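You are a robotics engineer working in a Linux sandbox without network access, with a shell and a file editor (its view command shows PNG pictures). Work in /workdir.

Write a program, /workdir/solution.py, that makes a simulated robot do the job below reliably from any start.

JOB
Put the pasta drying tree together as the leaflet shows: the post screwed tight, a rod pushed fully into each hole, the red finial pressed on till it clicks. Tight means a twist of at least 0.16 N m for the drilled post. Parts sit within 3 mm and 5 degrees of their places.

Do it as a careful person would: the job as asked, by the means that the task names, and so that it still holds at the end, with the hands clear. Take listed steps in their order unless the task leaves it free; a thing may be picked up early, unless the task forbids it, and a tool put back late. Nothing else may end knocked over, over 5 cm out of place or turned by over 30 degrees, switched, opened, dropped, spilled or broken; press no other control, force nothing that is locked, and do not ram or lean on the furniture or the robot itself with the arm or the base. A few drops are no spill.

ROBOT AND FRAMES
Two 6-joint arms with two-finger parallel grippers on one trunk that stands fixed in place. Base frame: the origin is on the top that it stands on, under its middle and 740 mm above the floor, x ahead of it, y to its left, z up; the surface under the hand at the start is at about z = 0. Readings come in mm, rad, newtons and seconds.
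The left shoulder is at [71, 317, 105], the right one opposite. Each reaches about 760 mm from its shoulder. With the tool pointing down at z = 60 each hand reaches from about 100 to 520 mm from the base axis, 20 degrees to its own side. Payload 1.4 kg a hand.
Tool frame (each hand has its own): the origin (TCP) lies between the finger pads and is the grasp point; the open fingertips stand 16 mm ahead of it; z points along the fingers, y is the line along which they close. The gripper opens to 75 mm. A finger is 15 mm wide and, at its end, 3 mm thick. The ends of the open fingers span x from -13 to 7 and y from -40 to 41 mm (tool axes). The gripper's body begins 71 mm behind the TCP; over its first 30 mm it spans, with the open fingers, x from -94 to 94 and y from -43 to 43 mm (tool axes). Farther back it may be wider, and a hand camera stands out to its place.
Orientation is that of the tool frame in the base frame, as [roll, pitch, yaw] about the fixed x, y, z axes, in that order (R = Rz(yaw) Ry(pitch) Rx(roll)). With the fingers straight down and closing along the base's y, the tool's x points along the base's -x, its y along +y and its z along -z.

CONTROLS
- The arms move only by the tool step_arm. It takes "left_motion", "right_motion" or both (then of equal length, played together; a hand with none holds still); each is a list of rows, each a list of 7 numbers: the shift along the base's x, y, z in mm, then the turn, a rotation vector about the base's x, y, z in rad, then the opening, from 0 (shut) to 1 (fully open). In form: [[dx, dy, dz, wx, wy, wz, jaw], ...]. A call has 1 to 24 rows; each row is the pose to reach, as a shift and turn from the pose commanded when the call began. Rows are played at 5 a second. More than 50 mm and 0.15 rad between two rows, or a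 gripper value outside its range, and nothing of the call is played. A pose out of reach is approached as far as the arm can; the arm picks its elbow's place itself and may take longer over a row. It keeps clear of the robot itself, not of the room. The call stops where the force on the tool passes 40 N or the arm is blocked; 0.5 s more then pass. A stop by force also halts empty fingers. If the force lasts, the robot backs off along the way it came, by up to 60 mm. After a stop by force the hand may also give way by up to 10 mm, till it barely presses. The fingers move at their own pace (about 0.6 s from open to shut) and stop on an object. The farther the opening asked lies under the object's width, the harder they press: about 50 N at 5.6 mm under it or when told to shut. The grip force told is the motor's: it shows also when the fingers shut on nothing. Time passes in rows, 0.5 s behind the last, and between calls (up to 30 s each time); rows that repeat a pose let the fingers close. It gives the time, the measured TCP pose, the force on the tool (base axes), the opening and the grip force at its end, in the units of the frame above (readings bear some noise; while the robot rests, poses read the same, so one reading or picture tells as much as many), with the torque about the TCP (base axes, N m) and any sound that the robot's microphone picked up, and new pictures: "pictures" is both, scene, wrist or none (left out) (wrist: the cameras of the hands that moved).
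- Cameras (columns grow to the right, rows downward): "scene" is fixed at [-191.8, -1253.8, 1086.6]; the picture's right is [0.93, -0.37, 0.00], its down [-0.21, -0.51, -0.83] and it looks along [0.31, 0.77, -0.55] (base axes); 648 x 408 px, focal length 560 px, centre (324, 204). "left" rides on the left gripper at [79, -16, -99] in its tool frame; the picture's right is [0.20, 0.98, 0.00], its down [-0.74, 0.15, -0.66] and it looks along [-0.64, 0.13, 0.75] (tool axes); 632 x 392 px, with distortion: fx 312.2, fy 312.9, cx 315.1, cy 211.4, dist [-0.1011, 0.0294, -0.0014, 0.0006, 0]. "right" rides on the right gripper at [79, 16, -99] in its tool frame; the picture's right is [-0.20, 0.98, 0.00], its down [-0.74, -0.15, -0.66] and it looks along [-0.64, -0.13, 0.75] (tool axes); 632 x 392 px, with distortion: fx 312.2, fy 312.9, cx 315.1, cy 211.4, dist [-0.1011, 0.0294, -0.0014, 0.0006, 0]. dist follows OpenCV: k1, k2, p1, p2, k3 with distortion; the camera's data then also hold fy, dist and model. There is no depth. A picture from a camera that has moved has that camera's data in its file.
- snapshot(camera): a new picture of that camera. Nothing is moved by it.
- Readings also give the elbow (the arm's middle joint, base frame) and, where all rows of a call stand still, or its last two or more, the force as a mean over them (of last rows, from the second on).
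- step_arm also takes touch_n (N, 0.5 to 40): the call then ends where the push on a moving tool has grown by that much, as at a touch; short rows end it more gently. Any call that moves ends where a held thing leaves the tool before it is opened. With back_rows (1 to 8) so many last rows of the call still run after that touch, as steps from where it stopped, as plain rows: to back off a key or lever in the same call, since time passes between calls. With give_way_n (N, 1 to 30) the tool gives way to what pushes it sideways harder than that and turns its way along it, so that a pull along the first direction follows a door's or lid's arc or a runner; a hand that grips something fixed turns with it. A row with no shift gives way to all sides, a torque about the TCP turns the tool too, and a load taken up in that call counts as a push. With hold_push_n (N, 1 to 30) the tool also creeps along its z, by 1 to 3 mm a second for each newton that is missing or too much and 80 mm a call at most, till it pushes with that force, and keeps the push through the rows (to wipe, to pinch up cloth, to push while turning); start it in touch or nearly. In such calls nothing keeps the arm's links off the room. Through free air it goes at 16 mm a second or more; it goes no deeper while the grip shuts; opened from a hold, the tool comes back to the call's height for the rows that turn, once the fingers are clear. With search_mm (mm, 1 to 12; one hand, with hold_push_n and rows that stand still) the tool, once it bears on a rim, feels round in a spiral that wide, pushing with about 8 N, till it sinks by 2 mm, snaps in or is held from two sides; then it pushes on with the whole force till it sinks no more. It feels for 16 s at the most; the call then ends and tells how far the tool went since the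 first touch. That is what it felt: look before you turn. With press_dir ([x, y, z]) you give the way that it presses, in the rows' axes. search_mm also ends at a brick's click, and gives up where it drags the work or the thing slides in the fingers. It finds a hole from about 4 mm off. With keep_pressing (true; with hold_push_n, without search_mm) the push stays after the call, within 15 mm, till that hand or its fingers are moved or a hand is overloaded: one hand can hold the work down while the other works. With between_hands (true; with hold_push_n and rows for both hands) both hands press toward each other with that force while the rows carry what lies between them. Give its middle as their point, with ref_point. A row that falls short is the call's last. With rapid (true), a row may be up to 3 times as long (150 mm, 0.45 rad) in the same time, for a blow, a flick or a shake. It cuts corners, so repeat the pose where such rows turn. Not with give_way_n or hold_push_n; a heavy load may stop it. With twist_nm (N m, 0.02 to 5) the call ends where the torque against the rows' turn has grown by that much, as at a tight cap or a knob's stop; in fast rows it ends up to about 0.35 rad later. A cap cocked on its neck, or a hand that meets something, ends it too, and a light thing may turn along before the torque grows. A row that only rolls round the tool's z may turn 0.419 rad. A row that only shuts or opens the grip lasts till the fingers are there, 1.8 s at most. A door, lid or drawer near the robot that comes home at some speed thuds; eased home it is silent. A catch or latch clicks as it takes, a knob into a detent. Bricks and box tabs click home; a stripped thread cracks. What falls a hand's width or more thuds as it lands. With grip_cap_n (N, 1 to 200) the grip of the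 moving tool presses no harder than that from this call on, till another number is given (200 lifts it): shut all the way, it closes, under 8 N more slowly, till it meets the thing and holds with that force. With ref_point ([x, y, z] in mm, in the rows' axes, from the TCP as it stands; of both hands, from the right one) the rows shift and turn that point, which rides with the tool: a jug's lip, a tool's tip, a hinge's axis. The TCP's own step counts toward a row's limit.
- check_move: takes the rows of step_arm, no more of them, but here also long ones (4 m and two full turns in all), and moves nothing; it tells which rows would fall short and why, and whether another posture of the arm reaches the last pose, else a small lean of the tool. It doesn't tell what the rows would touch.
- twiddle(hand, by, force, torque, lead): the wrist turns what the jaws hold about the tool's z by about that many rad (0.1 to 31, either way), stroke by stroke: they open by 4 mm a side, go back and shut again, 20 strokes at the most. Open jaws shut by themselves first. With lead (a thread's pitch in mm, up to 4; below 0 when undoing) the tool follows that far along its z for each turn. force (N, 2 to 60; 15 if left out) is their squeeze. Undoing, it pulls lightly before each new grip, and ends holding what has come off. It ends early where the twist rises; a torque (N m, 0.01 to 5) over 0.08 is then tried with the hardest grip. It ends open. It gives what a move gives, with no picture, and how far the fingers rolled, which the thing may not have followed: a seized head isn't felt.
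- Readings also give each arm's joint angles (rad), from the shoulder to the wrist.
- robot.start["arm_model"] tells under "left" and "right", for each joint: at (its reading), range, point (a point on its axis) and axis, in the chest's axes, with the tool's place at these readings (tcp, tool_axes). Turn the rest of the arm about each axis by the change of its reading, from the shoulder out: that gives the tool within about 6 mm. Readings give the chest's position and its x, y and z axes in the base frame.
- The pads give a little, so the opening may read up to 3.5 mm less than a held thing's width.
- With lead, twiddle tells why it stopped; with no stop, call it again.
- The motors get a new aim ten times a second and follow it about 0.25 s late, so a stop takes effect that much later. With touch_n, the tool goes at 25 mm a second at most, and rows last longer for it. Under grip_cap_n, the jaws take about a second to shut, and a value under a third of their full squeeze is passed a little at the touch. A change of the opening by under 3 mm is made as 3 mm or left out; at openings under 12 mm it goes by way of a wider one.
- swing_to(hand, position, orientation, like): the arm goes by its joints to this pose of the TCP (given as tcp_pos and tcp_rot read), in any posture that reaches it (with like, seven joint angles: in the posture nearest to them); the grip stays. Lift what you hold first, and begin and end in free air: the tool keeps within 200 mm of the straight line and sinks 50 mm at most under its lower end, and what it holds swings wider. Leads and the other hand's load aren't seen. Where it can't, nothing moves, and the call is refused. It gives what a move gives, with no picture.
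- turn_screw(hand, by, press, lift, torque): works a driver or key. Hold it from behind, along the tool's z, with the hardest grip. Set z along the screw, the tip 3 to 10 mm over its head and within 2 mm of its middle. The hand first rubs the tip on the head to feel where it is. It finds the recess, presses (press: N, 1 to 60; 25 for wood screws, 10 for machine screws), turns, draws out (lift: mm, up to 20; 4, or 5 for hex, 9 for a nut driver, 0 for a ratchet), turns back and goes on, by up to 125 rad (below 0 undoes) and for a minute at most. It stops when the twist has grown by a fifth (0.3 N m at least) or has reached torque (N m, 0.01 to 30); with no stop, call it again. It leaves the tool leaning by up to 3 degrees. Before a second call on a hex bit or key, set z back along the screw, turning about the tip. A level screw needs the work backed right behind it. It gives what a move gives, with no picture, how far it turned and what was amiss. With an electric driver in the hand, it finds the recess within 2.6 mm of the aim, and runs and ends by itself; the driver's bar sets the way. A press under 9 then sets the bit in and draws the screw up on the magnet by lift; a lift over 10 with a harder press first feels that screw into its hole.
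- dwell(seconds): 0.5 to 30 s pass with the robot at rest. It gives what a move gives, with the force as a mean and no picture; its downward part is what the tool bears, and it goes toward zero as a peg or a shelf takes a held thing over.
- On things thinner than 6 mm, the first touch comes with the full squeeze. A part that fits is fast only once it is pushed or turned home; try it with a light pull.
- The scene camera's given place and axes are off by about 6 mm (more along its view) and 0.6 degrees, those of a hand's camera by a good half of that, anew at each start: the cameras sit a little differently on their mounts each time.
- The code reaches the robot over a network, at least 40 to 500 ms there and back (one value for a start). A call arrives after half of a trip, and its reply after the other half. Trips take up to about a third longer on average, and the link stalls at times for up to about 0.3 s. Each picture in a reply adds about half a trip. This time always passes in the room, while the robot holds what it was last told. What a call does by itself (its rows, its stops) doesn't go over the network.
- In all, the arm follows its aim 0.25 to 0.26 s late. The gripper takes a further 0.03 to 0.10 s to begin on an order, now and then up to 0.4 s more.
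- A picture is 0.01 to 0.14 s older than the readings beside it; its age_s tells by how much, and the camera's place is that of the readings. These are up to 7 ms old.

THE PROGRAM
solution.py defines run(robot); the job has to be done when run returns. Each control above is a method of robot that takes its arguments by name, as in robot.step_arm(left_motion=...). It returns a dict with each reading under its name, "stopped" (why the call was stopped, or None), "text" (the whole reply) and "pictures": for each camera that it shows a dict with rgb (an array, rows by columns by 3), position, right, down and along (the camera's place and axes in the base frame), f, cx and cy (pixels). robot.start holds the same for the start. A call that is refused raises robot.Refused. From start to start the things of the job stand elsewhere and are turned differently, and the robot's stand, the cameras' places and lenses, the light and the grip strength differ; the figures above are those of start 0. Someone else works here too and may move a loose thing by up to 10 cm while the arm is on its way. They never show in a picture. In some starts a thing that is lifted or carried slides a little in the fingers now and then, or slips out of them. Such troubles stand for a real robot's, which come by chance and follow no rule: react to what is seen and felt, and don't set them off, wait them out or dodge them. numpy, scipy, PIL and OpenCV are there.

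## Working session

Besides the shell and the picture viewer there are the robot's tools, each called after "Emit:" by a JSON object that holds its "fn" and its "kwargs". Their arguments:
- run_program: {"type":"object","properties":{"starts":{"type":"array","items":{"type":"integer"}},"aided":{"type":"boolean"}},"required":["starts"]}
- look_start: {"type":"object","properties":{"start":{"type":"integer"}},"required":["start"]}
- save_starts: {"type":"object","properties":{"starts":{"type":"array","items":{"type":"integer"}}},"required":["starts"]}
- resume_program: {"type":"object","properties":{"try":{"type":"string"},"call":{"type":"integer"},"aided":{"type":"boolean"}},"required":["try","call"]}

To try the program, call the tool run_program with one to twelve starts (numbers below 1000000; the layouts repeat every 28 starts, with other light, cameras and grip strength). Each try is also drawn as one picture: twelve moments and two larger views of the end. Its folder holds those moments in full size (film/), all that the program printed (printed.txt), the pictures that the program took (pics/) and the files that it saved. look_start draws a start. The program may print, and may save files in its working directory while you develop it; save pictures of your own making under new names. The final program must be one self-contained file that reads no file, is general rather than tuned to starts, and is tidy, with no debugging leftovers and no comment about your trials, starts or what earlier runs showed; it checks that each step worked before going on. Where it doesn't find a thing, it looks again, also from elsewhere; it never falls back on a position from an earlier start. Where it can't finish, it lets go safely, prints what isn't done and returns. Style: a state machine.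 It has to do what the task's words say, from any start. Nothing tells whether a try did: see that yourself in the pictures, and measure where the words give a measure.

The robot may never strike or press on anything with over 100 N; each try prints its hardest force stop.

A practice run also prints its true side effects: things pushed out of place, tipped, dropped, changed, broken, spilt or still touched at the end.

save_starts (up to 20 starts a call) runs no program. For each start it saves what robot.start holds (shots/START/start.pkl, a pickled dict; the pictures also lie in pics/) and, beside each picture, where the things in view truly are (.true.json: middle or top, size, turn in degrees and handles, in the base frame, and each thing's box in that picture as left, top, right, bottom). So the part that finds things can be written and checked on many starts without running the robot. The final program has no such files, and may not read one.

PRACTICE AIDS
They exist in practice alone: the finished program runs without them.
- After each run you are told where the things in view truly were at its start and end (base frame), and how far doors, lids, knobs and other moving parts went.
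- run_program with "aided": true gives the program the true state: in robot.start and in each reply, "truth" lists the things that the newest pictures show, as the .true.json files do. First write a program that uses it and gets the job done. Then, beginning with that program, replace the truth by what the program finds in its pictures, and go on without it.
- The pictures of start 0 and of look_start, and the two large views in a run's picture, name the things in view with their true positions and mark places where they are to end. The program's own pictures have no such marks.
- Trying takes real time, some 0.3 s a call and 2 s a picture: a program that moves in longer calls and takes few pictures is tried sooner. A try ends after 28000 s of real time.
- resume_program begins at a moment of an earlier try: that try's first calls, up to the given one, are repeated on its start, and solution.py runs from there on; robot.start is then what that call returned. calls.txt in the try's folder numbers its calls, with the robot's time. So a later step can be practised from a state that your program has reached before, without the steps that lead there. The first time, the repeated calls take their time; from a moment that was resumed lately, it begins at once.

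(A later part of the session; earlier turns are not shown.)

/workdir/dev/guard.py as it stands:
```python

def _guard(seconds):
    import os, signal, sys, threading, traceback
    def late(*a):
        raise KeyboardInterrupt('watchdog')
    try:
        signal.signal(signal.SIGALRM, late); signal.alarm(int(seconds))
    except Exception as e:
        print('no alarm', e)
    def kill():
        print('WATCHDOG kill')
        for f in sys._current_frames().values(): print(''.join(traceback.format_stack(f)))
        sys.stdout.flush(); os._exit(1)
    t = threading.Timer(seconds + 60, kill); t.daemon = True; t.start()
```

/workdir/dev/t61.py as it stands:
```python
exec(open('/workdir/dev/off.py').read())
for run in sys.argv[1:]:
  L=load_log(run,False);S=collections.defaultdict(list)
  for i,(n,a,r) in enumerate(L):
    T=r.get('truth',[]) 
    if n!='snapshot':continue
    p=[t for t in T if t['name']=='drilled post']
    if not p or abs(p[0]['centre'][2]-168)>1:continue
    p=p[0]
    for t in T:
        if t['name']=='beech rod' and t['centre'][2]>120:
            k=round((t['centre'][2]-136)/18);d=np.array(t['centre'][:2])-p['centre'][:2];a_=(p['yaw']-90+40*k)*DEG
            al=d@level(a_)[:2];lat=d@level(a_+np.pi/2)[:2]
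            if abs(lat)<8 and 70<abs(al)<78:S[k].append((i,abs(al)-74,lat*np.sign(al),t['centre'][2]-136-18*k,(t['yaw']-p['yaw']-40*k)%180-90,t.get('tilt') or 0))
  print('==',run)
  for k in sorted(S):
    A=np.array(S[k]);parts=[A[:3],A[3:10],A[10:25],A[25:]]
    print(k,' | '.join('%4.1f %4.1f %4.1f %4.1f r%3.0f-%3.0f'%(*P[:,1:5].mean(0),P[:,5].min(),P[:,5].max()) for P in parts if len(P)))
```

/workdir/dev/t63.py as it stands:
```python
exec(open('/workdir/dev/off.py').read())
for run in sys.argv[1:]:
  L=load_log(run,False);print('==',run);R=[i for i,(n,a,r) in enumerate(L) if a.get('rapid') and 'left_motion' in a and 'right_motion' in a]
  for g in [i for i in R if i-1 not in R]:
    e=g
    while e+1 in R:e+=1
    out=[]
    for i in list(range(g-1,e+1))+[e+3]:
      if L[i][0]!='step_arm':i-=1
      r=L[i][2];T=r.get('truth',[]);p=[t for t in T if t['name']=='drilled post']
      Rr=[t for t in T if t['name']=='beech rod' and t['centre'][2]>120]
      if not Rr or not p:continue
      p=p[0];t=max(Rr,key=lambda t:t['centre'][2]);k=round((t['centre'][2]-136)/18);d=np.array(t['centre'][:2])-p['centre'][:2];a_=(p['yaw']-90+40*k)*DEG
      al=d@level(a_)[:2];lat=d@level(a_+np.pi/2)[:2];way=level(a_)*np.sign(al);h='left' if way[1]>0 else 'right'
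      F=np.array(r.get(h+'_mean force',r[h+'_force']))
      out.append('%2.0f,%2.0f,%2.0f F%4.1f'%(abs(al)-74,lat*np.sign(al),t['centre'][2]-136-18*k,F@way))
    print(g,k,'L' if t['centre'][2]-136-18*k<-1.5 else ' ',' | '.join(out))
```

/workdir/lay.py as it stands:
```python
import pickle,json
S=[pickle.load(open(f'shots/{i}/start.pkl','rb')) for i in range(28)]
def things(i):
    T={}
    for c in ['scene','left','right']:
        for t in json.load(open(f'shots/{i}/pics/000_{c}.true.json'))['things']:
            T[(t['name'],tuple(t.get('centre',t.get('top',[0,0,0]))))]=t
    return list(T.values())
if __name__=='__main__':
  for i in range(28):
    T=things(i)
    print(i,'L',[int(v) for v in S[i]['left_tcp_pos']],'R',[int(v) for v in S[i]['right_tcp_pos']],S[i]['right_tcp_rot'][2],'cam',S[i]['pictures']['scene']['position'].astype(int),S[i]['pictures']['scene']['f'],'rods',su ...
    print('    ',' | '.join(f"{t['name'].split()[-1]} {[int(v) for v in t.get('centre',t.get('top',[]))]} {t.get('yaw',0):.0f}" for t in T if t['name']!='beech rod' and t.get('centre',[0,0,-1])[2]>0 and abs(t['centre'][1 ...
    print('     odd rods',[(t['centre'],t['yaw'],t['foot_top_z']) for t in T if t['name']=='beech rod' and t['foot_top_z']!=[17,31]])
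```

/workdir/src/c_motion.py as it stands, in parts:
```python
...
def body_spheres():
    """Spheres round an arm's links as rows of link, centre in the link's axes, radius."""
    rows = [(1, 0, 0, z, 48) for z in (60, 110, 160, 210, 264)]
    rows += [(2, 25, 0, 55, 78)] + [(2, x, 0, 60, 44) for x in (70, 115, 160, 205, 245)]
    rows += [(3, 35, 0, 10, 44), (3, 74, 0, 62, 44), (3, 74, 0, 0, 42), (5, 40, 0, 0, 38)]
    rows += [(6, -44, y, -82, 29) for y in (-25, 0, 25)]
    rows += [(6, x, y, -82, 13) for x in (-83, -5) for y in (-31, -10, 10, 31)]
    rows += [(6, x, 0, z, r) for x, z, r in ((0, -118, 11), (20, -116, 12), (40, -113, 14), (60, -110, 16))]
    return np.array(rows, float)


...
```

```bash
cd /workdir; cat dev/dry.py | cut -c1-260; ./dry 12 0 3 17 10 19 1 9
```

```text
__name__='x';exec(open('/workdir/dev/mock.py').read())
import lay,traceback
class Dry(Mock):
    def __init__(s,start):s.start=s.last=start;s.i=s.n=0;s.cmd={};s.t=0;s.part=None
    def step_arm(s,**a):
        r=Mock.step_arm(s,**a);s.t+=0.9+0.2*max(len(v) for v in a.values());r['stopped']=None;r['text']='click'
        for h in HANDS:
            if r[h+'_grip_width']==0:r[h+'_grip_width']=W.get(h,0)
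        return r
W={};MOST_SLANT=-1;rod_swing=lambda *a:np.eye(4);gapes=lambda *a:False
def fit_together(bodies,reaches):
    for b in bodies:b.share,b.count=1,100
_co=Hands.close_on
def co(s,h,part,*a):W[h]=part.width;_co(s,h,part,*a)
Hands.close_on=co
def look(s,h,margin=3):
    s.robot.t+=.5;v=copy.copy(V0);v.place(s.arms[h].pose@s.arms[h].model.mount);return v
Rig.look=look;Rig.jiggle=Rig.lean=Rig.press=lambda *a:None
_aim=Arm.aim_for;Arm.aim_for=lambda s,q,way,push=None:q-s.model.error(q,way,s.load(q))+STICTION*way
def enter(s,h,measure,sunk):
    told=mouth,out,end=measure();s.rig.creep(h,shifted(mouth,4*out),out,end);s.slide(h,shifted(mouth,-(sunk[0]+2)*out));s.rig.touching.add(h);a=s.arms[h];a.grasp=Grasp(0,None,25*out@a.pose[:3,:3],a.width+25);return told
Hands.enter=enter
def push_rod(s):
    a=s.arms[s.pusher];s.slide(s.pusher,shifted(a.pose,-s.entry[1]*(28 if s.proud is None else s.proud)));again=s.proud is None and s.filled==i%9;s.proud=6*again;s.needed=17;a.grasp=lengthwise(0,LONG_TAIL);a.carry();A.append(int(s.allowed))
    s.let_go(s.pusher);s.withdraw(s.pusher);s.let_go(s.holder);return s.check_rod
Job.push_rod=push_rod
Job.see_rod=lambda s,v:(s.post,s.post@seated_rod(s.filled),s.proud);Job.see_finial=lambda s,h:(s.post@CROWN,0)
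grain_turn=lambda a,b:(1.0*(J.screwed>1400*DEG),1);foot_grain=lambda *a:0
find_foot=lambda v,n=0:Body(FOOT,pose(p=J.post[:3,3]),1);find_ball=lambda v:Body(BALL,FIN,1);with_collar=lambda v,c:Body(BALL,FIN,1)
find_lying_post=lambda v:Body(POST,P0,1)
hole_contrast=lambda *a:[0];vote=lambda *a:np.ones(3);rod_contrast=lambda v,p,w:(np.zeros(p.shape[:-1]),0)
Job.best_rods=lambda s,v:[pose(frame_along(EX),[330,-SIDE[s.holder]*200,24])]
def setback(s,why):
    print('   !',st.__name__,s.filled,why,[(f.name,f.lineno) for f in traceback.extract_tb(getattr(why,'__traceback__',None))][1:]) if str(why) not in('the rod stands out','injected') else 0;s.setbacks[s.stage()]+=1 if 'injected' in str(why) else 3
Job.setback=setback
TR=os.environ.get('TR');N=collections.Counter()
if TR:
    def enter2(s,h,*a):
        k=s.arms[h].part.name,s.filled;N[k]+=1
        if N[k]<5 and k[1] in(0,7,9):raise Trouble('injected')
        return enter(s,h,*a)
    Hands.enter=enter2;_ld=Hands.lay_down
    def ld(s,h,av):
        p=s.arms[h].part.name;_ld(s,h,av);print('laid',p,h,s.arms[h].pose[:3,3].round(),'foot',s.foot[:3,3].round(),'vac',capsule_gaps(s.arms[h].pose[None,:3,3]*[1,1,0]+[0,0,20],s.vacated).round())
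    Hands.lay_down=ld;_rf=Job.refind_foot
    def rf(s,V,near):
        if s.carrier(FINIAL) or s.carrier(ROD):print('  views',[(int(norm(v.eye-near-EZ*140)),int(100*v.sees(v.project(near+np.outer(range(0,280,20),EZ))).mean())) for v in V])
        _rf(s,V,near)
    Job.refind_foot=rf
for i in map(int,sys.argv[1:]):
    T=lay.things(i%28);g=lambda n:[t for t in T if n in t['name'] and 'board' not in t['name']];V0=View(lay.S[i%28]['pictures']['left'],np.eye(4))
    J=Job(Dry(lay.S[i%28]));J.rig.play({h:J.rig.rows(h,[HOME]) for h in HANDS});t0=time.time();A=[]
    J.foot=pose(p=np.r_[g('foot')[0]['centre'][:2],24]);p=g('post')[0];z=level((p['yaw']+90)*DEG);J.post=pose(frame_along(z)@rot(EZ*i),p['centre']-143.5*z)
    J.rods=[pose(frame_along(level(t['yaw']*DEG)),t['centre']) for t in g('rod')]
    f=(g('finial') or [dict(centre=[480,300,26],yaw=0,tilt=0)])[0];FIN=pose(rot(EZ*(f['yaw']*DEG+i//28))@rot(EY*DEG*[f.get('tilt',0),101,180][i//28]),f['centre']);J.finial=FIN;print(FIN) if os.environ.get('V') else 0
    P0=J.post;st=J.fetch_post;C=collections.Counter()
    try:
        for n in range(200):
            C[st.__name__]+=1;st=J.step(st)
            if i>=28 and st==J.fetch_rod:J.filled=9;J.place_tree(J.post@pose(rot(-EZ*8*HOLE_STEP)));J.rods=[];st=J.retighten
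            if st is None:break
    except Exception:traceback.print_exc()
    print(i,'done' if C['finish'] else 'FAIL',A,'pass',C['pass_finial']-1,'back',C['grip_afresh'],'find',C['find_tree'],'sim',int(J.rig.robot.t),'cpu',int(time.time()-t0),flush=True)
1 The tree is put together.
1 12 done [28, 30, 30, 27, 27, 27, 27, 27, 26, 28] pass 2 back 0 find 2 sim 1141 cpu 48
1 The tree is put together.
1 0 done [28, 28, 28, 28, 27, 27, 27, 27, 27, 28] pass 2 back 0 find 3 sim 1259 cpu 48
1 The tree is put together.
1 3 done [28, 28, 27, 26, 26, 26, 26, 26, 26, 28] pass 1 back 0 find 3 sim 1253 cpu 53
1    ! fetch_finial 9 the finial is out of reach [('fetch_finial', 2573)]
3    ! grip_afresh 9 the grip is of no use []
1 Not done: the finial isn't pressed on.
1 17 FAIL [29, 30, 30, 27, 27, 27, 27, 26, 28, 28] pass 2 back 3 find 3 sim 1365 cpu 66
1 The tree is put together.
1 10 done [28, 28, 28, 27, 26, 26, 26, 26, 26, 28] pass 2 back 0 find 3 sim 1292 cpu 51
1 The tree is put together.
1 19 done [28, 30, 30, 29, 27, 27, 28, 28, 28, 28] pass 0 back 0 find 2 sim 1151 cpu 45
1 The tree is put together.
1 1 done [28, 28, 28, 29, 28, 28, 28, 28, 27, 28] pass 2 back 0 find 2 sim 1253 cpu 58
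1 The tree is put together.
1 9 done [29, 29, 30, 30, 27, 27, 27, 27, 26, 28] pass 2 back 0 find 2 sim 1191 cpu 53
```

```bash
cd /workdir; cat dev/mock.py | head -20 | cut -c1-200; python3 - <<'E'
import lay
for i in range(28):
    T=lay.things(i);f=[t for t in T if 'finial' in t['name']];p=[t for t in T if 'foot' in t['name']]
    print(i,p[0]['centre'][:2],[(t['centre'],t.get('yaw'),t.get('tilt')) for t in f])
E
cp src/c_motion.py /tmp/c_new.py; sed -i 's/(2, 25, 0, 55, 78)/(2, 10, 0, 60, 44)/' src/c_motion.py; ./dry 17 45; cp /tmp/c_new.py src/c_motion.py
```

```text
exec(open('/workdir/dev/off.py').read())
class Mock:
    """Replays a log as long as the calls match it, then acts as an ideal arm."""
    Refused=RuntimeError
    def __init__(s,L,n):s.L=L;s.i=0;s.n=n;s.start=L[0][2];s.last=s.start if n>0 else [r for k,_,r in L[:len(L) if n==0 else 1-n] if k=='step_arm'][-1];s.pic={};s.cmd={}
    def snapshot(s,camera):
        s.i+=1
        if s.i<=s.n:s.pic[camera]=s.L[s.i][2]
        return s.pic.get(camera) or next((r for _,_,r in s.L[::-1] if 'rgb' in r['pictures'].get(camera,{})),None) or OTHERLOG[0][2]
    def dwell(s,**a):return s.last
    def step_arm(s,**a):
        s.i+=1
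        if s.i<=s.n:s.last=s.L[s.i][2];return s.last
        r=dict(s.last)
        for h in HANDS:
            if h+'_motion' in a:
                M=np.array(a[h+'_motion']);assert len(M)<=24;D=np.diff(np.vstack([np.zeros(7),M]),axis=0);assert norm(D[:,:3],axis=1).max()<50,D
                C=s.cmd.get(h,pose_read(h,r));q=joints_read(h,r);k=SIDE[h]
                for m in M:s.cmd[h]=pose(rot(m[3:6])@C[:3,:3],C[:3,3]+m[:3]);c=ik(h,s.cmd[h]);q=np.clip(q,c-STICTION,c+STICTION)
                T=fk(h,q)
0 [354.0, 248.0] [([514.0, 600.0, 26.0], -131.0, 0)]
1 [341.0, 202.0] [([577.0, 451.0, 26.0], -4.0, 0)]
2 [280.0, -91.0] [([513.0, 196.0, 26.0], 10.0, 0)]
3 [363.0, 230.0] [([578.0, 444.0, 18.0], -135.0, 180)]
4 [262.0, -96.0] [([402.0, 395.0, 26.0], -171.0, 0)]
5 [366.0, 237.0] [([506.0, 452.0, 26.0], 78.0, 0)]
6 [320.0, -89.0] [([462.0, 325.0, 26.0], -25.0, 0)]
7 [269.0, -92.0] [([174.0, 81.0, 18.0], 82.0, 0)]
8 [263.0, -108.0] []
9 [299.0, 198.0] [([524.0, 403.0, 26.0], -53.0, 0)]
10 [391.0, 211.0] [([429.0, 696.0, 18.0], 147.0, 0)]
11 [361.0, 192.0] [([288.0, 327.0, 18.0], 8.0, 0)]
12 [250.0, 204.0] [([285.0, 665.0, 26.0], -153.0, 0)]
13 [325.0, -129.0] [([517.0, 270.0, 26.0], -105.0, 0)]
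14 [262.0, 214.0] [([202.0, 682.0, 18.0], -51.0, 0)]
15 [315.0, 227.0] [([592.0, 435.0, 26.0], -157.0, 0)]
16 [302.0, -85.0] []
17 [317.0, 214.0] [([693.0, 400.0, 18.0], 18.0, 101)]
18 [307.0, 210.0] [([380.0, 686.0, 18.0], -111.0, 0)]
19 [334.0, 206.0] [([371.0, 691.0, 18.0], -21.0, 64)]
20 [364.0, -129.0] [([547.0, 144.0, 26.0], 55.0, 0)]
21 [356.0, 192.0] [([610.0, 410.0, 18.0], 165.0, 0)]
22 [336.0, -71.0] [([519.0, 287.0, 26.0], -174.0, 0)]
23 [316.0, 214.0] [([284.0, 363.0, 18.0], -91.0, 0)]
24 [321.0, 245.0] [([600.0, 427.0, 18.0], 93.0, 0)]
25 [334.0, 225.0] [([557.0, 469.0, 26.0], 139.0, 0)]
26 [368.0, 217.0] [([539.0, 405.0, 26.0], 121.0, 0)]
27 [332.0, -91.0] [([470.0, 157.0, 26.0], 18.0, 0)]
1    ! fetch_finial 9 the finial is out of reach [('fetch_finial', 2573)]
3    ! grip_afresh 9 the grip is of no use []
1 Not done: the finial isn't pressed on.
1 45 FAIL [] pass -1 back 3 find 3 sim 628 cpu 36
1    ! fetch_finial 9 the finial is out of reach [('fetch_finial', 2573)]
3    ! grip_afresh 9 the grip is of no use []
1 Not done: the finial isn't pressed on.
1 17 FAIL [29, 30, 30, 27, 27, 27, 27, 26, 28, 28] pass 2 back 3 find 3 sim 1320 cpu 69
```

```bash
cd /workdir
python3 build.py dev/job.py 8000 V=2 && python3 dev/names.py solution.py
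```

```text
unknown self attrs []
```

Emit:
{"fn": "run_program", "kwargs": {"starts": [12,14,8], "aided": true}}

```text
start 12: the program ran to its end; ended at 2381 s after 909 calls; force stops 0; side effects: none; picture: runs/045_start12/film.png
truly, at the start (base frame, mm): pasta tree foot middle [250.0, 204.0, 20.0], turned 43.0 degrees; beech rod middle [313.0, 433.0, 24.0], turned 24.0 degrees; beech rod middle [295.0, 474.0, 24.0], turned 24.0 degrees; beech rod middle [276.0, 515.0, 24.0], turned 24.0 degrees; beech rod middle [257.0, 556.0, 24.0], turned 24.0 degrees; beech rod middle [239.0, 597.0, 24.0], turned 24.0 degrees; beech rod middle [254.0, -86.0, 24.0], turned -2.0 degrees; beech rod middle [252.0, -131.0, 24.0], turned -2.0 degrees; beech rod middle [250.0, -176.0, 24.0], turned -2.0 degrees; beech rod middle [249.0, -221.0, 24.0], turned -2.0 degrees; drilled post middle [299.0, -21.0, 35.0], turned -92.0 degrees; red finial middle [285.0, 665.0, 26.0], turned -153.0 degrees; yellow t-shirt middle [498.0, 199.0, 32.0], its own corners (two of the hem, then the upper outer ends) [[419.0, 195.0, 1.0], [491.0, 203.0, 1.0], [547.0, 101.0, 1.0], [443.0, 276.0, 1.0]], the middle of its top edge [582.0, 177.0, 5.0], 21% lying open; right rod board middle [292.0, -117.0, 18.0], turned -92.0 degrees; pasta tree leaflet middle [575.0, -134.0, 133.0], turned -90.0 degrees; left rod board middle [309.0, 540.0, 12.0], turned -66.0 degrees
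truly, at the end (base frame, mm): pasta tree foot middle [324.0, 168.0, 20.0], turned 138.0 degrees; beech rod middle [397.0, 158.0, 134.0], turned 172.0 degrees; beech rod middle [385.0, 210.0, 151.0], turned -146.0 degrees; beech rod middle [345.0, 239.0, 172.0], turned -107.0 degrees; beech rod middle [299.0, 238.0, 190.0], turned -70.0 degrees; beech rod middle [260.0, 205.0, 208.0], turned -30.0 degrees; beech rod middle [251.0, 154.0, 226.0], turned -169.0 degrees; beech rod middle [323.0, 94.0, 261.0], turned -91.0 degrees; beech rod middle [401.0, 458.0, 14.0], turned 125.0 degrees; drilled post middle [324.0, 168.0, 168.0], turned 81.0 degrees; red finial middle [285.0, 666.0, 26.0], turned -153.0 degrees; left rod board middle [307.0, 541.0, 12.0], turned -66.0 degrees; right rod board middle [295.0, -117.0, 18.0], turned -92.0 degrees; yellow t-shirt middle [498.0, 199.0, 32.0], its own corners (two of the hem, then the upper outer ends) [[420.0, 193.0, 1.0], [491.0, 203.0, 1.0], [547.0, 101.0, 1.0], [443.0, 276.0, 1.0]], the middle of its top edge [582.0, 177.0, 5.0], 21% lying open
Trouble: the next hole is out of reach.
Trouble: the next hole is out of reach.
Trouble: the next hole is out of reach.
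Trouble: the next hole is out of reach.
Trouble: no rod is within reach.
Trouble: the right hand missed the post.
Trouble: the rod isn't seen in the left hand.
Trouble: the rod isn't seen in the left hand.
Trouble: the rod isn't seen in the left hand.
Trouble: the right hand missed the rod.
Not done: 1 rods aren't in; the finial isn't pressed on.

start 14: the program ran to its end; ended at 1913 s after 859 calls; force stops 0; side effects: none; picture: runs/045_start14/film.png
truly, at the start (base frame, mm): pasta tree foot middle [262.0, 214.0, 20.0], turned -2.0 degrees; beech rod middle [250.0, 406.0, 24.0], turned 0.0 degrees; beech rod middle [250.0, 451.0, 24.0], turned 0.0 degrees; beech rod middle [360.0, 569.0, 14.0], turned 87.0 degrees; beech rod middle [250.0, 541.0, 24.0], turned 0.0 degrees; beech rod middle [250.0, 586.0, 24.0], turned 0.0 degrees; beech rod middle [317.0, -79.0, 14.0], turned 2.0 degrees; beech rod middle [250.0, -144.0, 24.0], turned 3.0 degrees; beech rod middle [252.0, -189.0, 24.0], turned 3.0 degrees; beech rod middle [254.0, -234.0, 24.0], turned 3.0 degrees; drilled post middle [288.0, -31.0, 35.0], turned -87.0 degrees; red finial middle [202.0, 682.0, 18.0], turned -51.0 degrees; yellow t-shirt middle [498.0, 199.0, 32.0], its own corners (two of the hem, then the upper outer ends) [[419.0, 195.0, 1.0], [491.0, 203.0, 1.0], [547.0, 101.0, 1.0], [443.0, 276.0, 1.0]], the middle of its top edge [582.0, 177.0, 5.0], 21% lying open; pasta tree leaflet middle [582.0, -159.0, 133.0], turned -91.0 degrees; right rod board middle [289.0, -126.0, 18.0], turned -87.0 degrees; left rod board middle [290.0, 505.0, 12.0], turned -90.0 degrees
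truly, at the end (base frame, mm): pasta tree foot middle [333.0, 176.0, 20.0], turned 35.0 degrees; beech rod middle [354.0, 105.0, 136.0], turned 106.0 degrees; beech rod middle [395.0, 136.0, 154.0], turned 147.0 degrees; beech rod middle [406.0, 187.0, 172.0], turned -172.0 degrees; beech rod middle [383.0, 231.0, 190.0], turned -133.0 degrees; beech rod middle [305.0, 108.0, 280.0], turned 68.0 degrees; beech rod middle [261.0, 194.0, 244.0], turned 166.0 degrees; beech rod middle [266.0, 144.0, 262.0], turned 26.0 degrees; drilled post middle [333.0, 176.0, 168.0], turned 16.0 degrees; red finial middle [333.0, 176.0, 317.0], turned 41.0 degrees; left rod board middle [290.0, 501.0, 12.0], turned -90.0 degrees; right rod board middle [296.0, -124.0, 18.0], turned -89.0 degrees; yellow t-shirt middle [499.0, 199.0, 32.0], its own corners (two of the hem, then the upper outer ends) [[423.0, 192.0, 1.0], [492.0, 203.0, 1.0], [547.0, 101.0, 1.0], [443.0, 276.0, 1.0]], the middle of its top edge [582.0, 177.0, 5.0], 20% lying open
Trouble: the left hand missed the rod.
Trouble: the rod isn't where it was.
Trouble: the rod isn't where it was.
The tree is put together.

start 8: the program ran to its end; ended at 4269 s after 1517 calls; force stops 0; side effects: none; picture: runs/045_start8/film.png
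truly, at the start (base frame, mm): pasta tree foot middle [263.0, -108.0, 20.0], turned 64.0 degrees; beech rod middle [300.0, 156.0, 24.0], turned 0.0 degrees; beech rod middle [300.0, 201.0, 24.0], turned 0.0 degrees; beech rod middle [408.0, 215.0, 14.0], turned 87.0 degrees; beech rod middle [239.0, 267.0, 14.0], turned 21.0 degrees; beech rod middle [263.0, 356.0, 14.0], turned -19.0 degrees; beech rod middle [300.0, -346.0, 24.0], turned 0.0 degrees; beech rod middle [392.0, -387.0, 21.0], turned -175.0 degrees; beech rod middle [300.0, -436.0, 24.0], turned 0.0 degrees; beech rod middle [300.0, -481.0, 24.0], turned 0.0 degrees; drilled post middle [343.0, -279.0, 35.0], turned -90.0 degrees; left rod board middle [340.0, 255.0, 12.0], turned -90.0 degrees; right rod board middle [340.0, -375.0, 18.0], turned -90.0 degrees; pasta tree leaflet middle [633.0, -411.0, 133.0], turned -90.0 degrees; yellow t-shirt middle [548.0, -51.0, 32.0], its own corners (two of the hem, then the upper outer ends) [[469.0, -55.0, 1.0], [541.0, -47.0, 1.0], [597.0, -149.0, 1.0], [493.0, 26.0, 1.0]], the middle of its top edge [632.0, -73.0, 5.0], 21% lying open; t-shirt leaflet middle [229.0, -445.0, -123.0], turned -90.0 degrees
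truly, at the end (base frame, mm): pasta tree foot middle [333.0, -40.0, 20.0], turned -32.0 degrees; beech rod middle [337.0, -114.0, 208.0], turned -87.0 degrees; beech rod middle [384.0, -94.0, 226.0], turned -46.0 degrees; beech rod middle [407.0, -46.0, 244.0], turned -5.0 degrees; beech rod middle [353.0, 31.0, 280.0], turned 74.0 degrees; beech rod middle [396.0, -2.0, 262.0], turned 31.0 degrees; beech rod middle [303.0, 28.0, 135.0], turned -67.0 degrees; beech rod middle [267.0, -6.0, 154.0], turned 153.0 degrees; beech rod middle [261.0, -60.0, 172.0], turned 15.0 degrees; beech rod middle [290.0, -101.0, 190.0], turned 55.0 degrees; drilled post middle [333.0, -40.0, 168.0], turned -157.0 degrees; red finial middle [333.0, -40.0, 317.0], turned -122.0 degrees; right rod board middle [340.0, -376.0, 18.0], turned -90.0 degrees; left rod board middle [339.0, 259.0, 12.0], turned -91.0 degrees; pasta tree leaflet middle [633.0, -411.0, 133.0], turned -90.0 degrees; t-shirt leaflet middle [229.0, -445.0, -123.0], turned -90.0 degrees
Trouble: the rod stands out.
Trouble: the left hand missed the rod.
Trouble: the left hand missed the rod.
Trouble: the left hand missed the rod.
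Trouble: no rod is within reach.
Trouble: the left hand missed the rod.
Trouble: the left hand missed the rod.
Trouble: no rod is within reach.
Trouble: the right hand missed the rod.
Trouble: the right hand missed the rod.
Trouble: the rod has fallen from its hole.
Trouble: the finial isn't where it was.
Trouble: the finial is out of reach.
Trouble: the finial isn't where it was.
Trouble: the right arm can't reach.
Trouble: the finial isn't where it was.
Trouble: the right arm can't reach.
The tree is put together.
```

```bash
cd /workdir; ./oo 045_start12 | tail -n +4 | cut -c1-200 | grep -v "^> \(pass_rod\|hold_post\|start_rod\|turn_tree\|push_rod\)" | head -90
```

```text
> survey 54 t65 r95
 off71 x1 off74 x1> screw_post 210 t399 r572
 fit 228 best_turned post 0.69/61 [0.8 0 -5.1] foot 0.00/0 [0.8 0.1 -5.1]
 fit 228 best_turned post 0.65/58 [0.8 0.1 -4.4] foot 0.00/0 [0.8 -0.1 -4.4]
 fit 228 best_turned post 0.68/60 [0.9 -0 0.3] foot 0.00/0 [0.8 -0.1 0.3]
 fit 249 best_turned post 0.67/62 [0.4 -0.3 0.6] foot 0.00/0 [-0.5 -0.8 0.7]
 fit 264 best_turned post 0.64/58 [1.1 -0.2 -1.7] foot 0.00/0 [0.8 -0.2 -1.6]
 off296 x3 push 8:7 11:12 14:17 17:25 17=26 20:31 23=31 26=31 rod 310 0  [1.1 1.9] 0.9 [(-0.5)]
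 off347 x2 push 8:4 11:5 14:9 17:15 20:24 20=26 23=29 26=31 29=31 32=31(4) rod 363 1  [1.4 2.1] 0.9 [(-0.8)]
 fit 372 best_turned post 0.67/39 [3.2 -1.3 0.7] foot 0.00/0 [2.8 -1.4 0.7]
 off400 x2 push 8:4 11:6 14:10 17:17 20:24 20=26 23=29 26=31 29=31(4) 32=31(5) rod 416 2  [1 0.1] 0.9 [(0.5)]
 off454 x2 push 8:5 11:10 14:17 14:26 14=28 17=32 20=33 23=32 rod 468 3  [0 1.5] 0.9 [(-0.5)]
 off507 x2 push 8:4 11:8 14:13 17:21 17=22 20=23 23:31 23=31 26=31 29=31 rod 525 4  [1.4 3.5 1.3] 0.4 [(0)]
 fit 535 best_turned post 0.66/25 [0.5 -0.5 -3.7] foot 0.00/0 [0.3 -1 -3.7]
 fit 535 best_turned post 0.00/0 [2.4 2.9 0.7] foot 0.00/0 [2.4 2.9 0.7]
 off567 x3 push 8:4 11:6 14:12 17:20(6) 17=21 20=23 23=30 26=30 29=30 rod 584 5  [1.5 1.9] 0.4 [(0.1)]
 fit 595 best_turned post 0.60/21 [-2.7 1 -4.6] foot 0.00/0 [-1.8 0.3 -4.6]
 fit 595 best_turned post 0.64/23 [-1.4 0.4 1.4] foot 0.00/0 [-0.7 0.1 1.3]
 fit 595 best_turned post 0.69/27 [-1.1 0.5 1.2] foot 0.00/0 [0 -0 1.2]
 fit 595 best_turned post 0.53/20 [4.4 -0.9 0.1] foot 0.00/0 [5.5 -0.2 0]
 off624 x2 push 8:5 11:10 14:17 17:23 20=24 23=25 26:33(4) 26=33 29=33 32=33 rod 640 6  [0 0.8] 0.9 [(0.6)]
 fit 651 best_turned post 0.55/16 [-1.9 1.3 -3.3] foot 0.00/0 [-0.9 0.8 -3.3]
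 fit 651 best_turned post 0.00/0 [1.6 1.7 0.2] foot 0.00/0 [1.5 1.7 0.2]
 off678 x2 push 8:6 11:12 14:20 14=22 17=26 20=31 23=31 26=31 rod 692 7  [1.2 -1.5] 0.9 [(0.4)]
 fit 701 best_turned post 0.38/5 [-1.1 2.3 -3.4] foot 0.00/0 [-0.9 2.4 -3.4]
 TROUBLE 717 the next hole is out of reach [(hold_post 2369)]
 TROUBLE 725 the next hole is out of reach [(hold_post 2369)]
 fit 733 best_turned post 0.66/79 [1.4 -4 3.1] foot 0.79/69 [-0.5 -4.1 3.1]
 TROUBLE 733 the next hole is out of reach [(hold_post 2369)]
 TROUBLE 740 the next hole is out of reach [(hold_post 2369)]
 fit 753 best_turned post 0.68/123 [-1.4 -5.1 5.7] foot 0.85/70 [-0.9 -3.1 5.7]
 TROUBLE 763 no rod is within reach []
 TROUBLE 791 the right hand missed the post [(turn_tree 2310) (shift_tree 2026) (g 2830) (stroke 2013) (grip_post 1971) (g 2830) (close_on 1672)]
 fit 801 best_turned post 0.68/125 [-1.1 8.6 1.5] foot 0.81/81 [-1.4 8 1.7]
 fit 801 best_turned post 0.68/125 [-0.5 7 2.9] foot 0.74/75 [-1.7 5.5 3.1]
 fit 801 best_turned post 0.67/127 [-0.7 8.5 1] foot 0.78/79 [-1.5 8.5 1.2]
 fit 801 best_turned post 0.68/128 [0.4 6.6 2.5] foot 0.74/75 [-1.6 6.4 2.7]
 fit 801 best_turned post 0.69/134 [-0.5 5.2 3.7] foot 0.83/83 [-1.5 6.1 3.9]
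 fit 801 best_turned post 0.68/136 [-0.3 4.6 2.9] foot 0.91/89 [-1.5 7.2 3.2]
 fit 801 best_turned post 0.68/152 [0.2 5.2 3.6] foot 0.84/82 [-1.6 5.8 3.9]
 fit 801 best_turned post 0.68/152 [-0.4 5.6 4.1] foot 0.92/93 [-1.8 6.4 4.2]
 fit 801 best_turned post 0.68/135 [0.6 2.2 5.7] foot 0.95/96 [-1.9 4.4 5.9]
 fit 820 best_turned post 0.00/0 [0.9 -5 0.3] foot 0.00/0 [0.9 -4.9 0.3]
 fit 829 best_turned post 0.64/14 [-1.5 -1.3 -4.4] foot 0.00/0 [-1.1 -0.9 -4.4]
 fit 829 best_turned post 0.56/10 [4.1 3.7 -1.4] foot 0.00/0 [3.4 4.3 -1.3]
 fit 829 best_turned post 0.57/16 [-1 -1.1 -2.7] foot 0.00/0 [-0.7 -0.5 -2.7]
 fit 837 best_turned post 0.53/17 [-3 -2.7 -5.5] foot 0.00/0 [-2.3 -2.5 -5.5]
 fit 837 best_turned post 0.68/19 [-2.5 -2.5 -2.3] foot 0.00/0 [-2 -1.8 -2.3]
 fit 850 hand_over rod 0.59/54 [0.2 -4.4 -3.6]
 TROUBLE 850 the rod isnt seen in the left hand [(pass_rod 2362) (pass_over 2342) (hand_over 1785)]
 fit 863 hand_over rod 0.52/16 [0.5 -1.5 -0.3]
 fit 865 hand_over rod 0.56/44 [2 -6.1 7]
 TROUBLE 865 the rod isnt seen in the left hand [(pass_rod 2362) (pass_over 2342) (hand_over 1785)]
 fit 880 hand_over rod 0.45/32 [0.1 8.5 3.9]
 TROUBLE 880 the rod isnt seen in the left hand [(pass_rod 2362) (pass_over 2342) (hand_over 1785)]
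 TROUBLE 899 the right hand missed the rod [(pass_rod 2362) (pass_over 2342) (hand_over 1787) (g 2830) (close_on 1672)]
> give_up 909 t2380 r4980
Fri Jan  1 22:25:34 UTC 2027
```

```bash
cd /workdir; python3 dev/t63.py 045_start12 | cut -c1-260; python3 dev/t61.py 045_start12 045_start14 045_start8 | cut -c1-140
```

```text
== 045_start12
297 0   28,-1, 0 F 7.8 | 25, 2, 1 F 3.9 | 20, 1, 1 F 4.5 | 15, 2, 1 F 6.9 |  6, 2, 1 F 7.2 |  5, 0, 1 F14.5 |  0, 0, 1 F13.6 |  0, 0, 1 F23.5 | -1, 0, 1 F25.6 | -1, 0, 1 F-5.0
348 1   28, 4, 1 F 8.1 | 27, 3, 1 F 8.2 | 27, 1, 0 F 9.8 | 21, 2, 1 F 9.4 | 16, 1, 1 F 9.4 |  7, 2, 1 F10.1 |  5, 2, 1 F15.9 |  1, 2, 1 F18.0 |  0, 1, 0 F22.2 |  0, 1, 0 F27.7 |  0, 1, 0 F26.5 | -1, 1, 0 F-3.1
401 2   29,-0, 0 F 4.6 | 28,-0, 1 F 8.5 | 27,-1, 0 F 9.7 | 22,-0, 1 F 7.8 | 14, 1, 1 F 9.6 |  7,-1, 1 F11.8 |  6,-1, 1 F18.7 |  2,-0, 0 F18.5 |  1,-1, 0 F25.0 |  1,-1, 0 F29.6 | -0,-1, 0 F29.5 |  1,-1, 0 F-2.6
455 3   29,-0, 0 F 6.9 | 28,-1, 1 F 6.7 | 23,-1, 0 F 3.5 | 15,-2, 0 F 5.3 |  8,-1, 0 F 4.7 |  6,-2, 0 F11.1 |  2,-2, 0 F11.7 |  1,-2, 0 F17.6 | -0,-2, 0 F23.1 | -0,-2, 0 F-3.6
508 4   29,-3, 0 F 5.5 | 28,-3, 1 F 5.9 | 24,-3, 1 F 4.3 | 17,-1, 1 F 6.6 | 10,-2, 1 F 7.9 |  8,-3, 0 F13.0 |  8,-3, 0 F17.3 | -0,-1, 1 F 9.7 | -0,-2, 1 F22.1 | -0,-2, 1 F23.9 |  1,-2, 1 F23.2 | -0,-2, 1 F-4.9
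568 5   28,-1, 2 F 4.8 | 28,-2, 2 F 4.7 | 25,-2, 2 F 7.1 | 20,-1, 3 F 6.6 | 13, 2, 3 F 7.4 | 10,-1, 2 F10.4 |  9,-1, 3 F11.4 |  1, 1, 2 F14.6 |  1,-2, 2 F19.8 |  1,-2, 2 F18.9 |  1,-2, 2 F-2.5
625 6   28,-5, 1 F 5.9 | 26,-5, 0 F 7.2 | 22,-5, 0 F 4.7 | 16,-4,-1 F 6.0 | 12,-3,-1 F 5.6 | 10,-3, 0 F15.3 |  9,-4, 0 F19.9 |  1,-3, 0 F11.2 |  1,-3, 0 F18.5 |  1,-2,-1 F21.7 |  0,-2,-1 F20.0 |  0,-2,-1 F-4.2
679 7   28,-1, 0 F 7.0 | 26,-1, 0 F 5.2 | 20,-2, 0 F 3.3 | 12,-0, 0 F 4.8 |  9,-0, 0 F10.4 |  6,-1, 0 F10.6 |  2,-2, 0 F13.8 |  2,-1, 0 F22.0 |  1,-2, 0 F24.0 |  0,-1, 0 F-5.4
== 045_start12
0 -0.2  0.1  1.0  0.0 r176-176 |  0.4  0.3  1.0  0.0 r176-176 | -0.0  0.7  0.1  0.5 r176-176 | -0.1  0.6 -0.5  0.9 r175-176
1 -0.4  1.2  0.0  1.0 r 14- 14 |  0.4  1.5  0.0  1.0 r 14- 14 |  0.1  1.2  0.0  1.0 r 14- 14 | -0.2  1.3  0.0  0.9 r 14- 14
2  0.3 -0.7  0.0  0.0 r 25- 25 | -0.1 -0.6  0.0  0.0 r 25- 25 | -0.1  0.6  0.0  0.5 r 25- 25 | -0.2  2.5  0.0  1.8 r 25- 25
3 -0.3 -1.2  0.0 -1.0 r  9-  9 |  0.1 -2.0  0.0 -1.3 r  9-  9 |  0.1 -1.6  0.0 -1.5 r  9-  9 |  0.0 -1.2  0.0 -1.2 r  9-  9
4 -0.0 -2.5  1.0 -2.0 r152-152 |  0.3 -1.7  1.0 -1.1 r152-152 |  0.0 -1.9  0.3 -1.9 r151-152 | -0.1 -1.0  0.0 -1.1 r152-152
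5  0.1 -0.7  2.0  0.0 r 99- 99 | -0.3 -0.5  2.0 -0.9 r 99- 99 |  0.1 -0.1  1.1  0.0 r 99- 99 |  0.8  0.4  0.4 -0.0 r 99- 99
6  0.5 -2.7 -1.0 -2.0 r169-169 |  0.3 -1.7 -1.0 -2.0 r169-169 |  0.2 -2.2 -1.0 -2.0 r169-169 |  0.8 -2.1 -1.0 -2.0 r169-169
7  0.5 -0.9  0.0  0.0 r  5-  5 |  0.5 -0.8  0.0  0.0 r  5-  5 |  0.2 -1.0 -0.1 -0.1 r  5-  6 |  0.4 -2.3 -1.0 -2.0 r  6-  7
== 045_start14
0  0.1  0.7  2.0  1.0 r  5-  5 |  0.2  1.0  1.9  1.0 r  5-  5 |  0.7  0.8  1.1  1.0 r  5-  5 |  0.1  0.4  0.1  0.2 r  5-  5
1 -0.0  0.2  1.0  0.3 r 14- 14 | -0.3  0.4  1.0  1.0 r 14- 14 |  0.4  0.9  0.1  0.9 r 14- 14 |  0.1  0.8  0.0  0.8 r 14- 14
2  0.1  0.8  0.7  0.7 r  9- 10 |  0.2  0.6  0.0  0.3 r  9-  9 |  0.1  0.9  0.0  0.6 r  9-  9 | -0.1  2.5  0.0  1.9 r  8-  9
3  0.4  0.8  1.0  0.7 r 13- 13 |  0.2  0.4  1.0  0.3 r 13- 13 | -0.0  1.3  0.7  0.8 r 13- 13 | -0.1  1.6  0.0  1.0 r 13- 13
4 -0.0  0.3  1.0  0.3 r 13- 13 | -0.2  1.2  1.0  1.0 r 13- 13 | -0.0 -0.1  0.1  0.0 r 13- 13 | -0.0  1.0  0.0  0.2 r 13- 13
5 -0.0 -0.4  1.0  0.0 r 14- 14 |  0.3  0.1  1.0  0.0 r 14- 14 | -0.1  0.7  0.2  0.0 r 14- 14 | -0.0  0.7  0.0  0.1 r 14- 14
6  0.3 -0.0  1.0 -0.7 r151-151 |  0.5  0.1  1.0  0.0 r151-151 |  0.1  0.3  1.0  0.0 r151-152 |  0.1  0.3  0.4  0.0 r151-152
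7  0.0  1.6  0.0  1.0 r100-100 |  0.4  1.1  0.0  1.0 r100-100 |  0.4  1.1  0.0  1.0 r100-100 |  0.2 -0.4  0.0  0.1 r100-100
8 -0.2  2.4  0.0  2.0 r 24- 24 | -0.5  2.1  0.0  2.0 r 24- 24 | -0.4  2.0  0.0  2.0 r 24- 24 | -0.5  2.1  0.0  2.0 r 24- 24
== 045_start8
0 -0.1 -1.9  0.0 -1.0 r 12- 12 | -0.6 -1.2  0.0 -1.0 r 12- 12 |  0.2 -0.7  0.0 -0.1 r 12- 12 |  0.2  0.2 -0.6 -0.1 r 12- 12
1  0.3 -0.7  0.0 -0.3 r  9-  9 | -0.2 -1.1  0.0 -1.0 r  8-  9 |  0.2 -0.8  0.0 -0.9 r  8-  9 |  0.1 -0.8  0.0 -0.7 r  8-  9
2  0.7 -0.7  0.0 -0.3 r  3-  3 |  0.5 -0.6  0.0 -1.0 r  3-  3 | -0.1  0.2  0.0  0.1 r  3-  3 |  0.2  2.4  0.0  1.8 r  3-  4
3 -0.6  1.2  0.0  1.0 r 11- 11 | -0.2  0.6  0.0  1.0 r 11- 11 | -0.3  1.7  0.0  2.0 r 11- 11 |  0.4  1.9  0.0  1.6 r 11- 12
4  0.5 -0.3  0.0  0.0 r  4-  4 | -0.8  0.4  0.0  0.0 r  4-  4 | -0.3 -0.0  0.1 -0.7 r  4-  5 |  0.1 -0.3  0.0 -0.3 r  4-  4
5  0.2  0.5  0.0  0.0 r 30- 30 |  0.3  0.4  0.0  0.0 r 30- 30 |  0.0  0.4  0.0  0.1 r 30- 30 |  0.2  0.4  0.0  0.6 r 30- 30
6 -0.1  0.1  0.0  0.0 r 80- 80 |  0.2  0.1  0.6  0.0 r 77- 80 | -0.5 -1.8  0.8 -1.0 r 77- 77 |  0.1  2.1 -0.4  1.6 r 76- 77
7  0.4 -0.8  0.0 -0.3 r 79- 79 | -0.3 -0.8  0.0 -1.0 r 79- 79 | -0.3 -0.8  0.0 -1.0 r 79- 79 | -0.1 -1.9  0.0 -1.8 r 79- 79
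8  0.4  0.2  0.0  0.0 r  6-  6 |  0.2  0.5  0.0  0.0 r  6-  6 |  0.0  0.9  0.0  0.4 r  6-  6 | -0.2  1.6  0.0  1.0 r  6-  7
```

```bash
cd /workdir; grep -n "plan\|  left \|^> " runs/045_start12/out.txt | sed -n '/ 6[5-9][0-9] t/,$p' | cut -c1-170 | head -50; ls runs/045_start12 | grep "cp_[67]"; grep -h "  plan" runs/045_start{12,14}/out.txt | cut -c1-100
```

```text
168:> turn_tree 652 t1507 r3199
169:> fetch_rod 657 t1520 r3216
170:> pass_rod 667 t1544 r3266
171:> pass_rod 667 t1544 r3266
172:  plan 24.04 [256.   -0.7   0. ] 0.0 hole -119.2
173:> hold_post 671 t1554 r3288
176:> start_rod 678 t1566 r3335
178:> push_rod 690 t1603 r3478
180:> check_rod 692 t1607 r3483
181:  left -19.19 [-4.7 -2.8  0. ] 0.0 ([324.0, 172.0, 20.0], 115.0) ([324.0, 172.0, 168.0], 50.0)
184:  left -1.47 [1.9 2.9 0. ] 0.0 ([317.0, 168.0, 20.0], 134.0) ([317.0, 168.0, 168.0], 69.0)
185:> turn_tree 702 t1632 r3535
186:> fetch_rod 707 t1643 r3545
187:> pass_rod 717 t1667 r3578
188:> pass_rod 717 t1667 r3578
189:  plan 0.0 0 None hole -61.47
191:> hold_post 717 t1667 r3578
192:> recover 719 t1672 r3585
193:> find_tree 725 t1690 r3630
194:  left -1.15 [ 0.9 -1.7  0. ] 0.0 ([317.0, 168.0, 20.0], 134.0) ([317.0, 168.0, 168.0], 69.0)
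195:> turn_tree 725 t1690 r3631
196:> pass_rod 725 t1690 r3631
197:  plan 0.0 0 None hole -61.15
199:> hold_post 725 t1690 r3631
200:> recover 727 t1714 r3659
202:> find_tree 733 t1732 r3701
203:  left -1.15 [1.6 2.8 0. ] 0.0 ([317.0, 168.0, 20.0], 134.0) ([317.0, 168.0, 168.0], 69.0)
204:> turn_tree 733 t1732 r3702
205:> pass_rod 733 t1732 r3702
206:  plan 0.0 0 None hole -61.15
208:> hold_post 733 t1732 r3702
209:> recover 735 t1756 r3725
210:> find_tree 740 t1772 r3762
211:  left -0.6 [ 3.3 -0.2  0. ] 0.0 ([317.0, 168.0, 20.0], 134.0) ([317.0, 168.0, 168.0], 69.0)
212:> turn_tree 740 t1772 r3763
213:> pass_rod 740 t1772 r3763
214:  plan 0.0 0 None hole -60.6
216:> hold_post 740 t1772 r3764
217:> recover 746 t1805 r3800
219:> find_tree 753 t1824 r3834
220:  left -0.51 [3.9 4.8 0. ] 0.0 ([317.0, 168.0, 20.0], 134.0) ([317.0, 168.0, 168.0], 69.0)
221:> turn_tree 753 t1824 r3835
224:> fetch_rod 772 t1902 r3951
225:> fetch_rod 785 t1936 r3989
226:  left 272.18 [ 0.7 -0.7  0. ] 0.0 ([318.0, 171.0, 20.0], 48.0) ([318.0, 171.0, 168.0], -17.0)
228:> turn_tree 791 t1958 r4055
229:> recover 796 t1969 r4083
239:> find_tree 801 t1985 r4131
240:  left 148.22 [ 11.2 -38.4   0. ] 0.0 ([279.0, 305.0, 23.0], -76.0) ([281.0, 298.0, 170.0], -140.0)
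242:  left 86.44 [ 12.7 -37.9   0. ] 0.0 ([291.0, 258.0, 20.0], -138.0) ([291.0, 258.0, 168.0], 158.0)
cp_602_pass_rod.frz
cp_612_hold_post.frz
cp_612_pass_rod.frz
cp_616_start_rod.frz
cp_624_push_rod.frz
cp_638_check_rod.frz
cp_640_turn_tree.frz
cp_652_fetch_rod.frz
cp_657_pass_rod.frz
cp_667_hold_post.frz
cp_667_pass_rod.frz
cp_671_start_rod.frz
cp_678_push_rod.frz
cp_690_check_rod.frz
cp_692_turn_tree.frz
cp_702_fetch_rod.frz
cp_707_pass_rod.frz
cp_717_hold_post.frz
cp_717_pass_rod.frz
cp_717_recover.frz
cp_719_find_tree.frz
cp_725_hold_post.frz
cp_725_pass_rod.frz
cp_725_recover.frz
cp_725_turn_tree.frz
cp_727_find_tree.frz
cp_733_hold_post.frz
cp_733_pass_rod.frz
cp_733_recover.frz
cp_733_turn_tree.frz
cp_735_find_tree.frz
cp_740_hold_post.frz
cp_740_pass_rod.frz
cp_740_recover.frz
cp_740_turn_tree.frz
cp_746_find_tree.frz
cp_753_fetch_rod.frz
cp_753_turn_tree.frz
cp_76_screw_post.frz
cp_772_fetch_rod.frz
cp_785_turn_tree.frz
cp_791_recover.frz
cp_796_find_tree.frz
  plan 27.1 [132.   -0.9   0.2] 6.02 hole -104.42
  plan 29.08 [148.   -0.9   0. ] 0.0 hole -103.05
  plan 29.75 [166.   -0.9   0. ] 0.26 hole -100.02
  plan 27.11 [189.   -1.    0.3] 0.0 hole -99.99
  plan 24.44 [207.   -0.8   0.3] 0.26 hole -106.53
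  plan 23.99 [220.   -0.7   0. ] 1.57 hole -120.28
  plan 24.08 [238.   -0.7   0. ] 3.14 hole -120.67
  plan 24.04 [256.   -0.7   0. ] 0.0 hole -119.2
  plan 0.0 0 None hole -61.47
  plan 0.0 0 None hole -61.15
  plan 0.0 0 None hole -61.15
  plan 0.0 0 None hole -60.6
  plan 29.61 [132.   -0.7   0.2] 6.02 hole -91.21
  plan 30.69 [148.   -0.7   0. ] 0.0 hole -92.46
  plan 30.77 [166.   -0.7   0. ] 0.0 hole -92.3
  plan 28.58 [189.   -1.    0.3] 0.0 hole -97.15
  plan 27.22 [207.   -1.    0.3] 0.0 hole -99.85
  plan 27.64 [225.   -1.    0.3] 0.0 hole -99.17
  plan 27.55 [243.   -1.    0.3] 0.0 hole -99.65
  plan 27.46 [261.   -1.    0.3] 0.0 hole -99.25
  plan 28.72 [268.   -0.9   0.3] 0.26 hole -91.75
```

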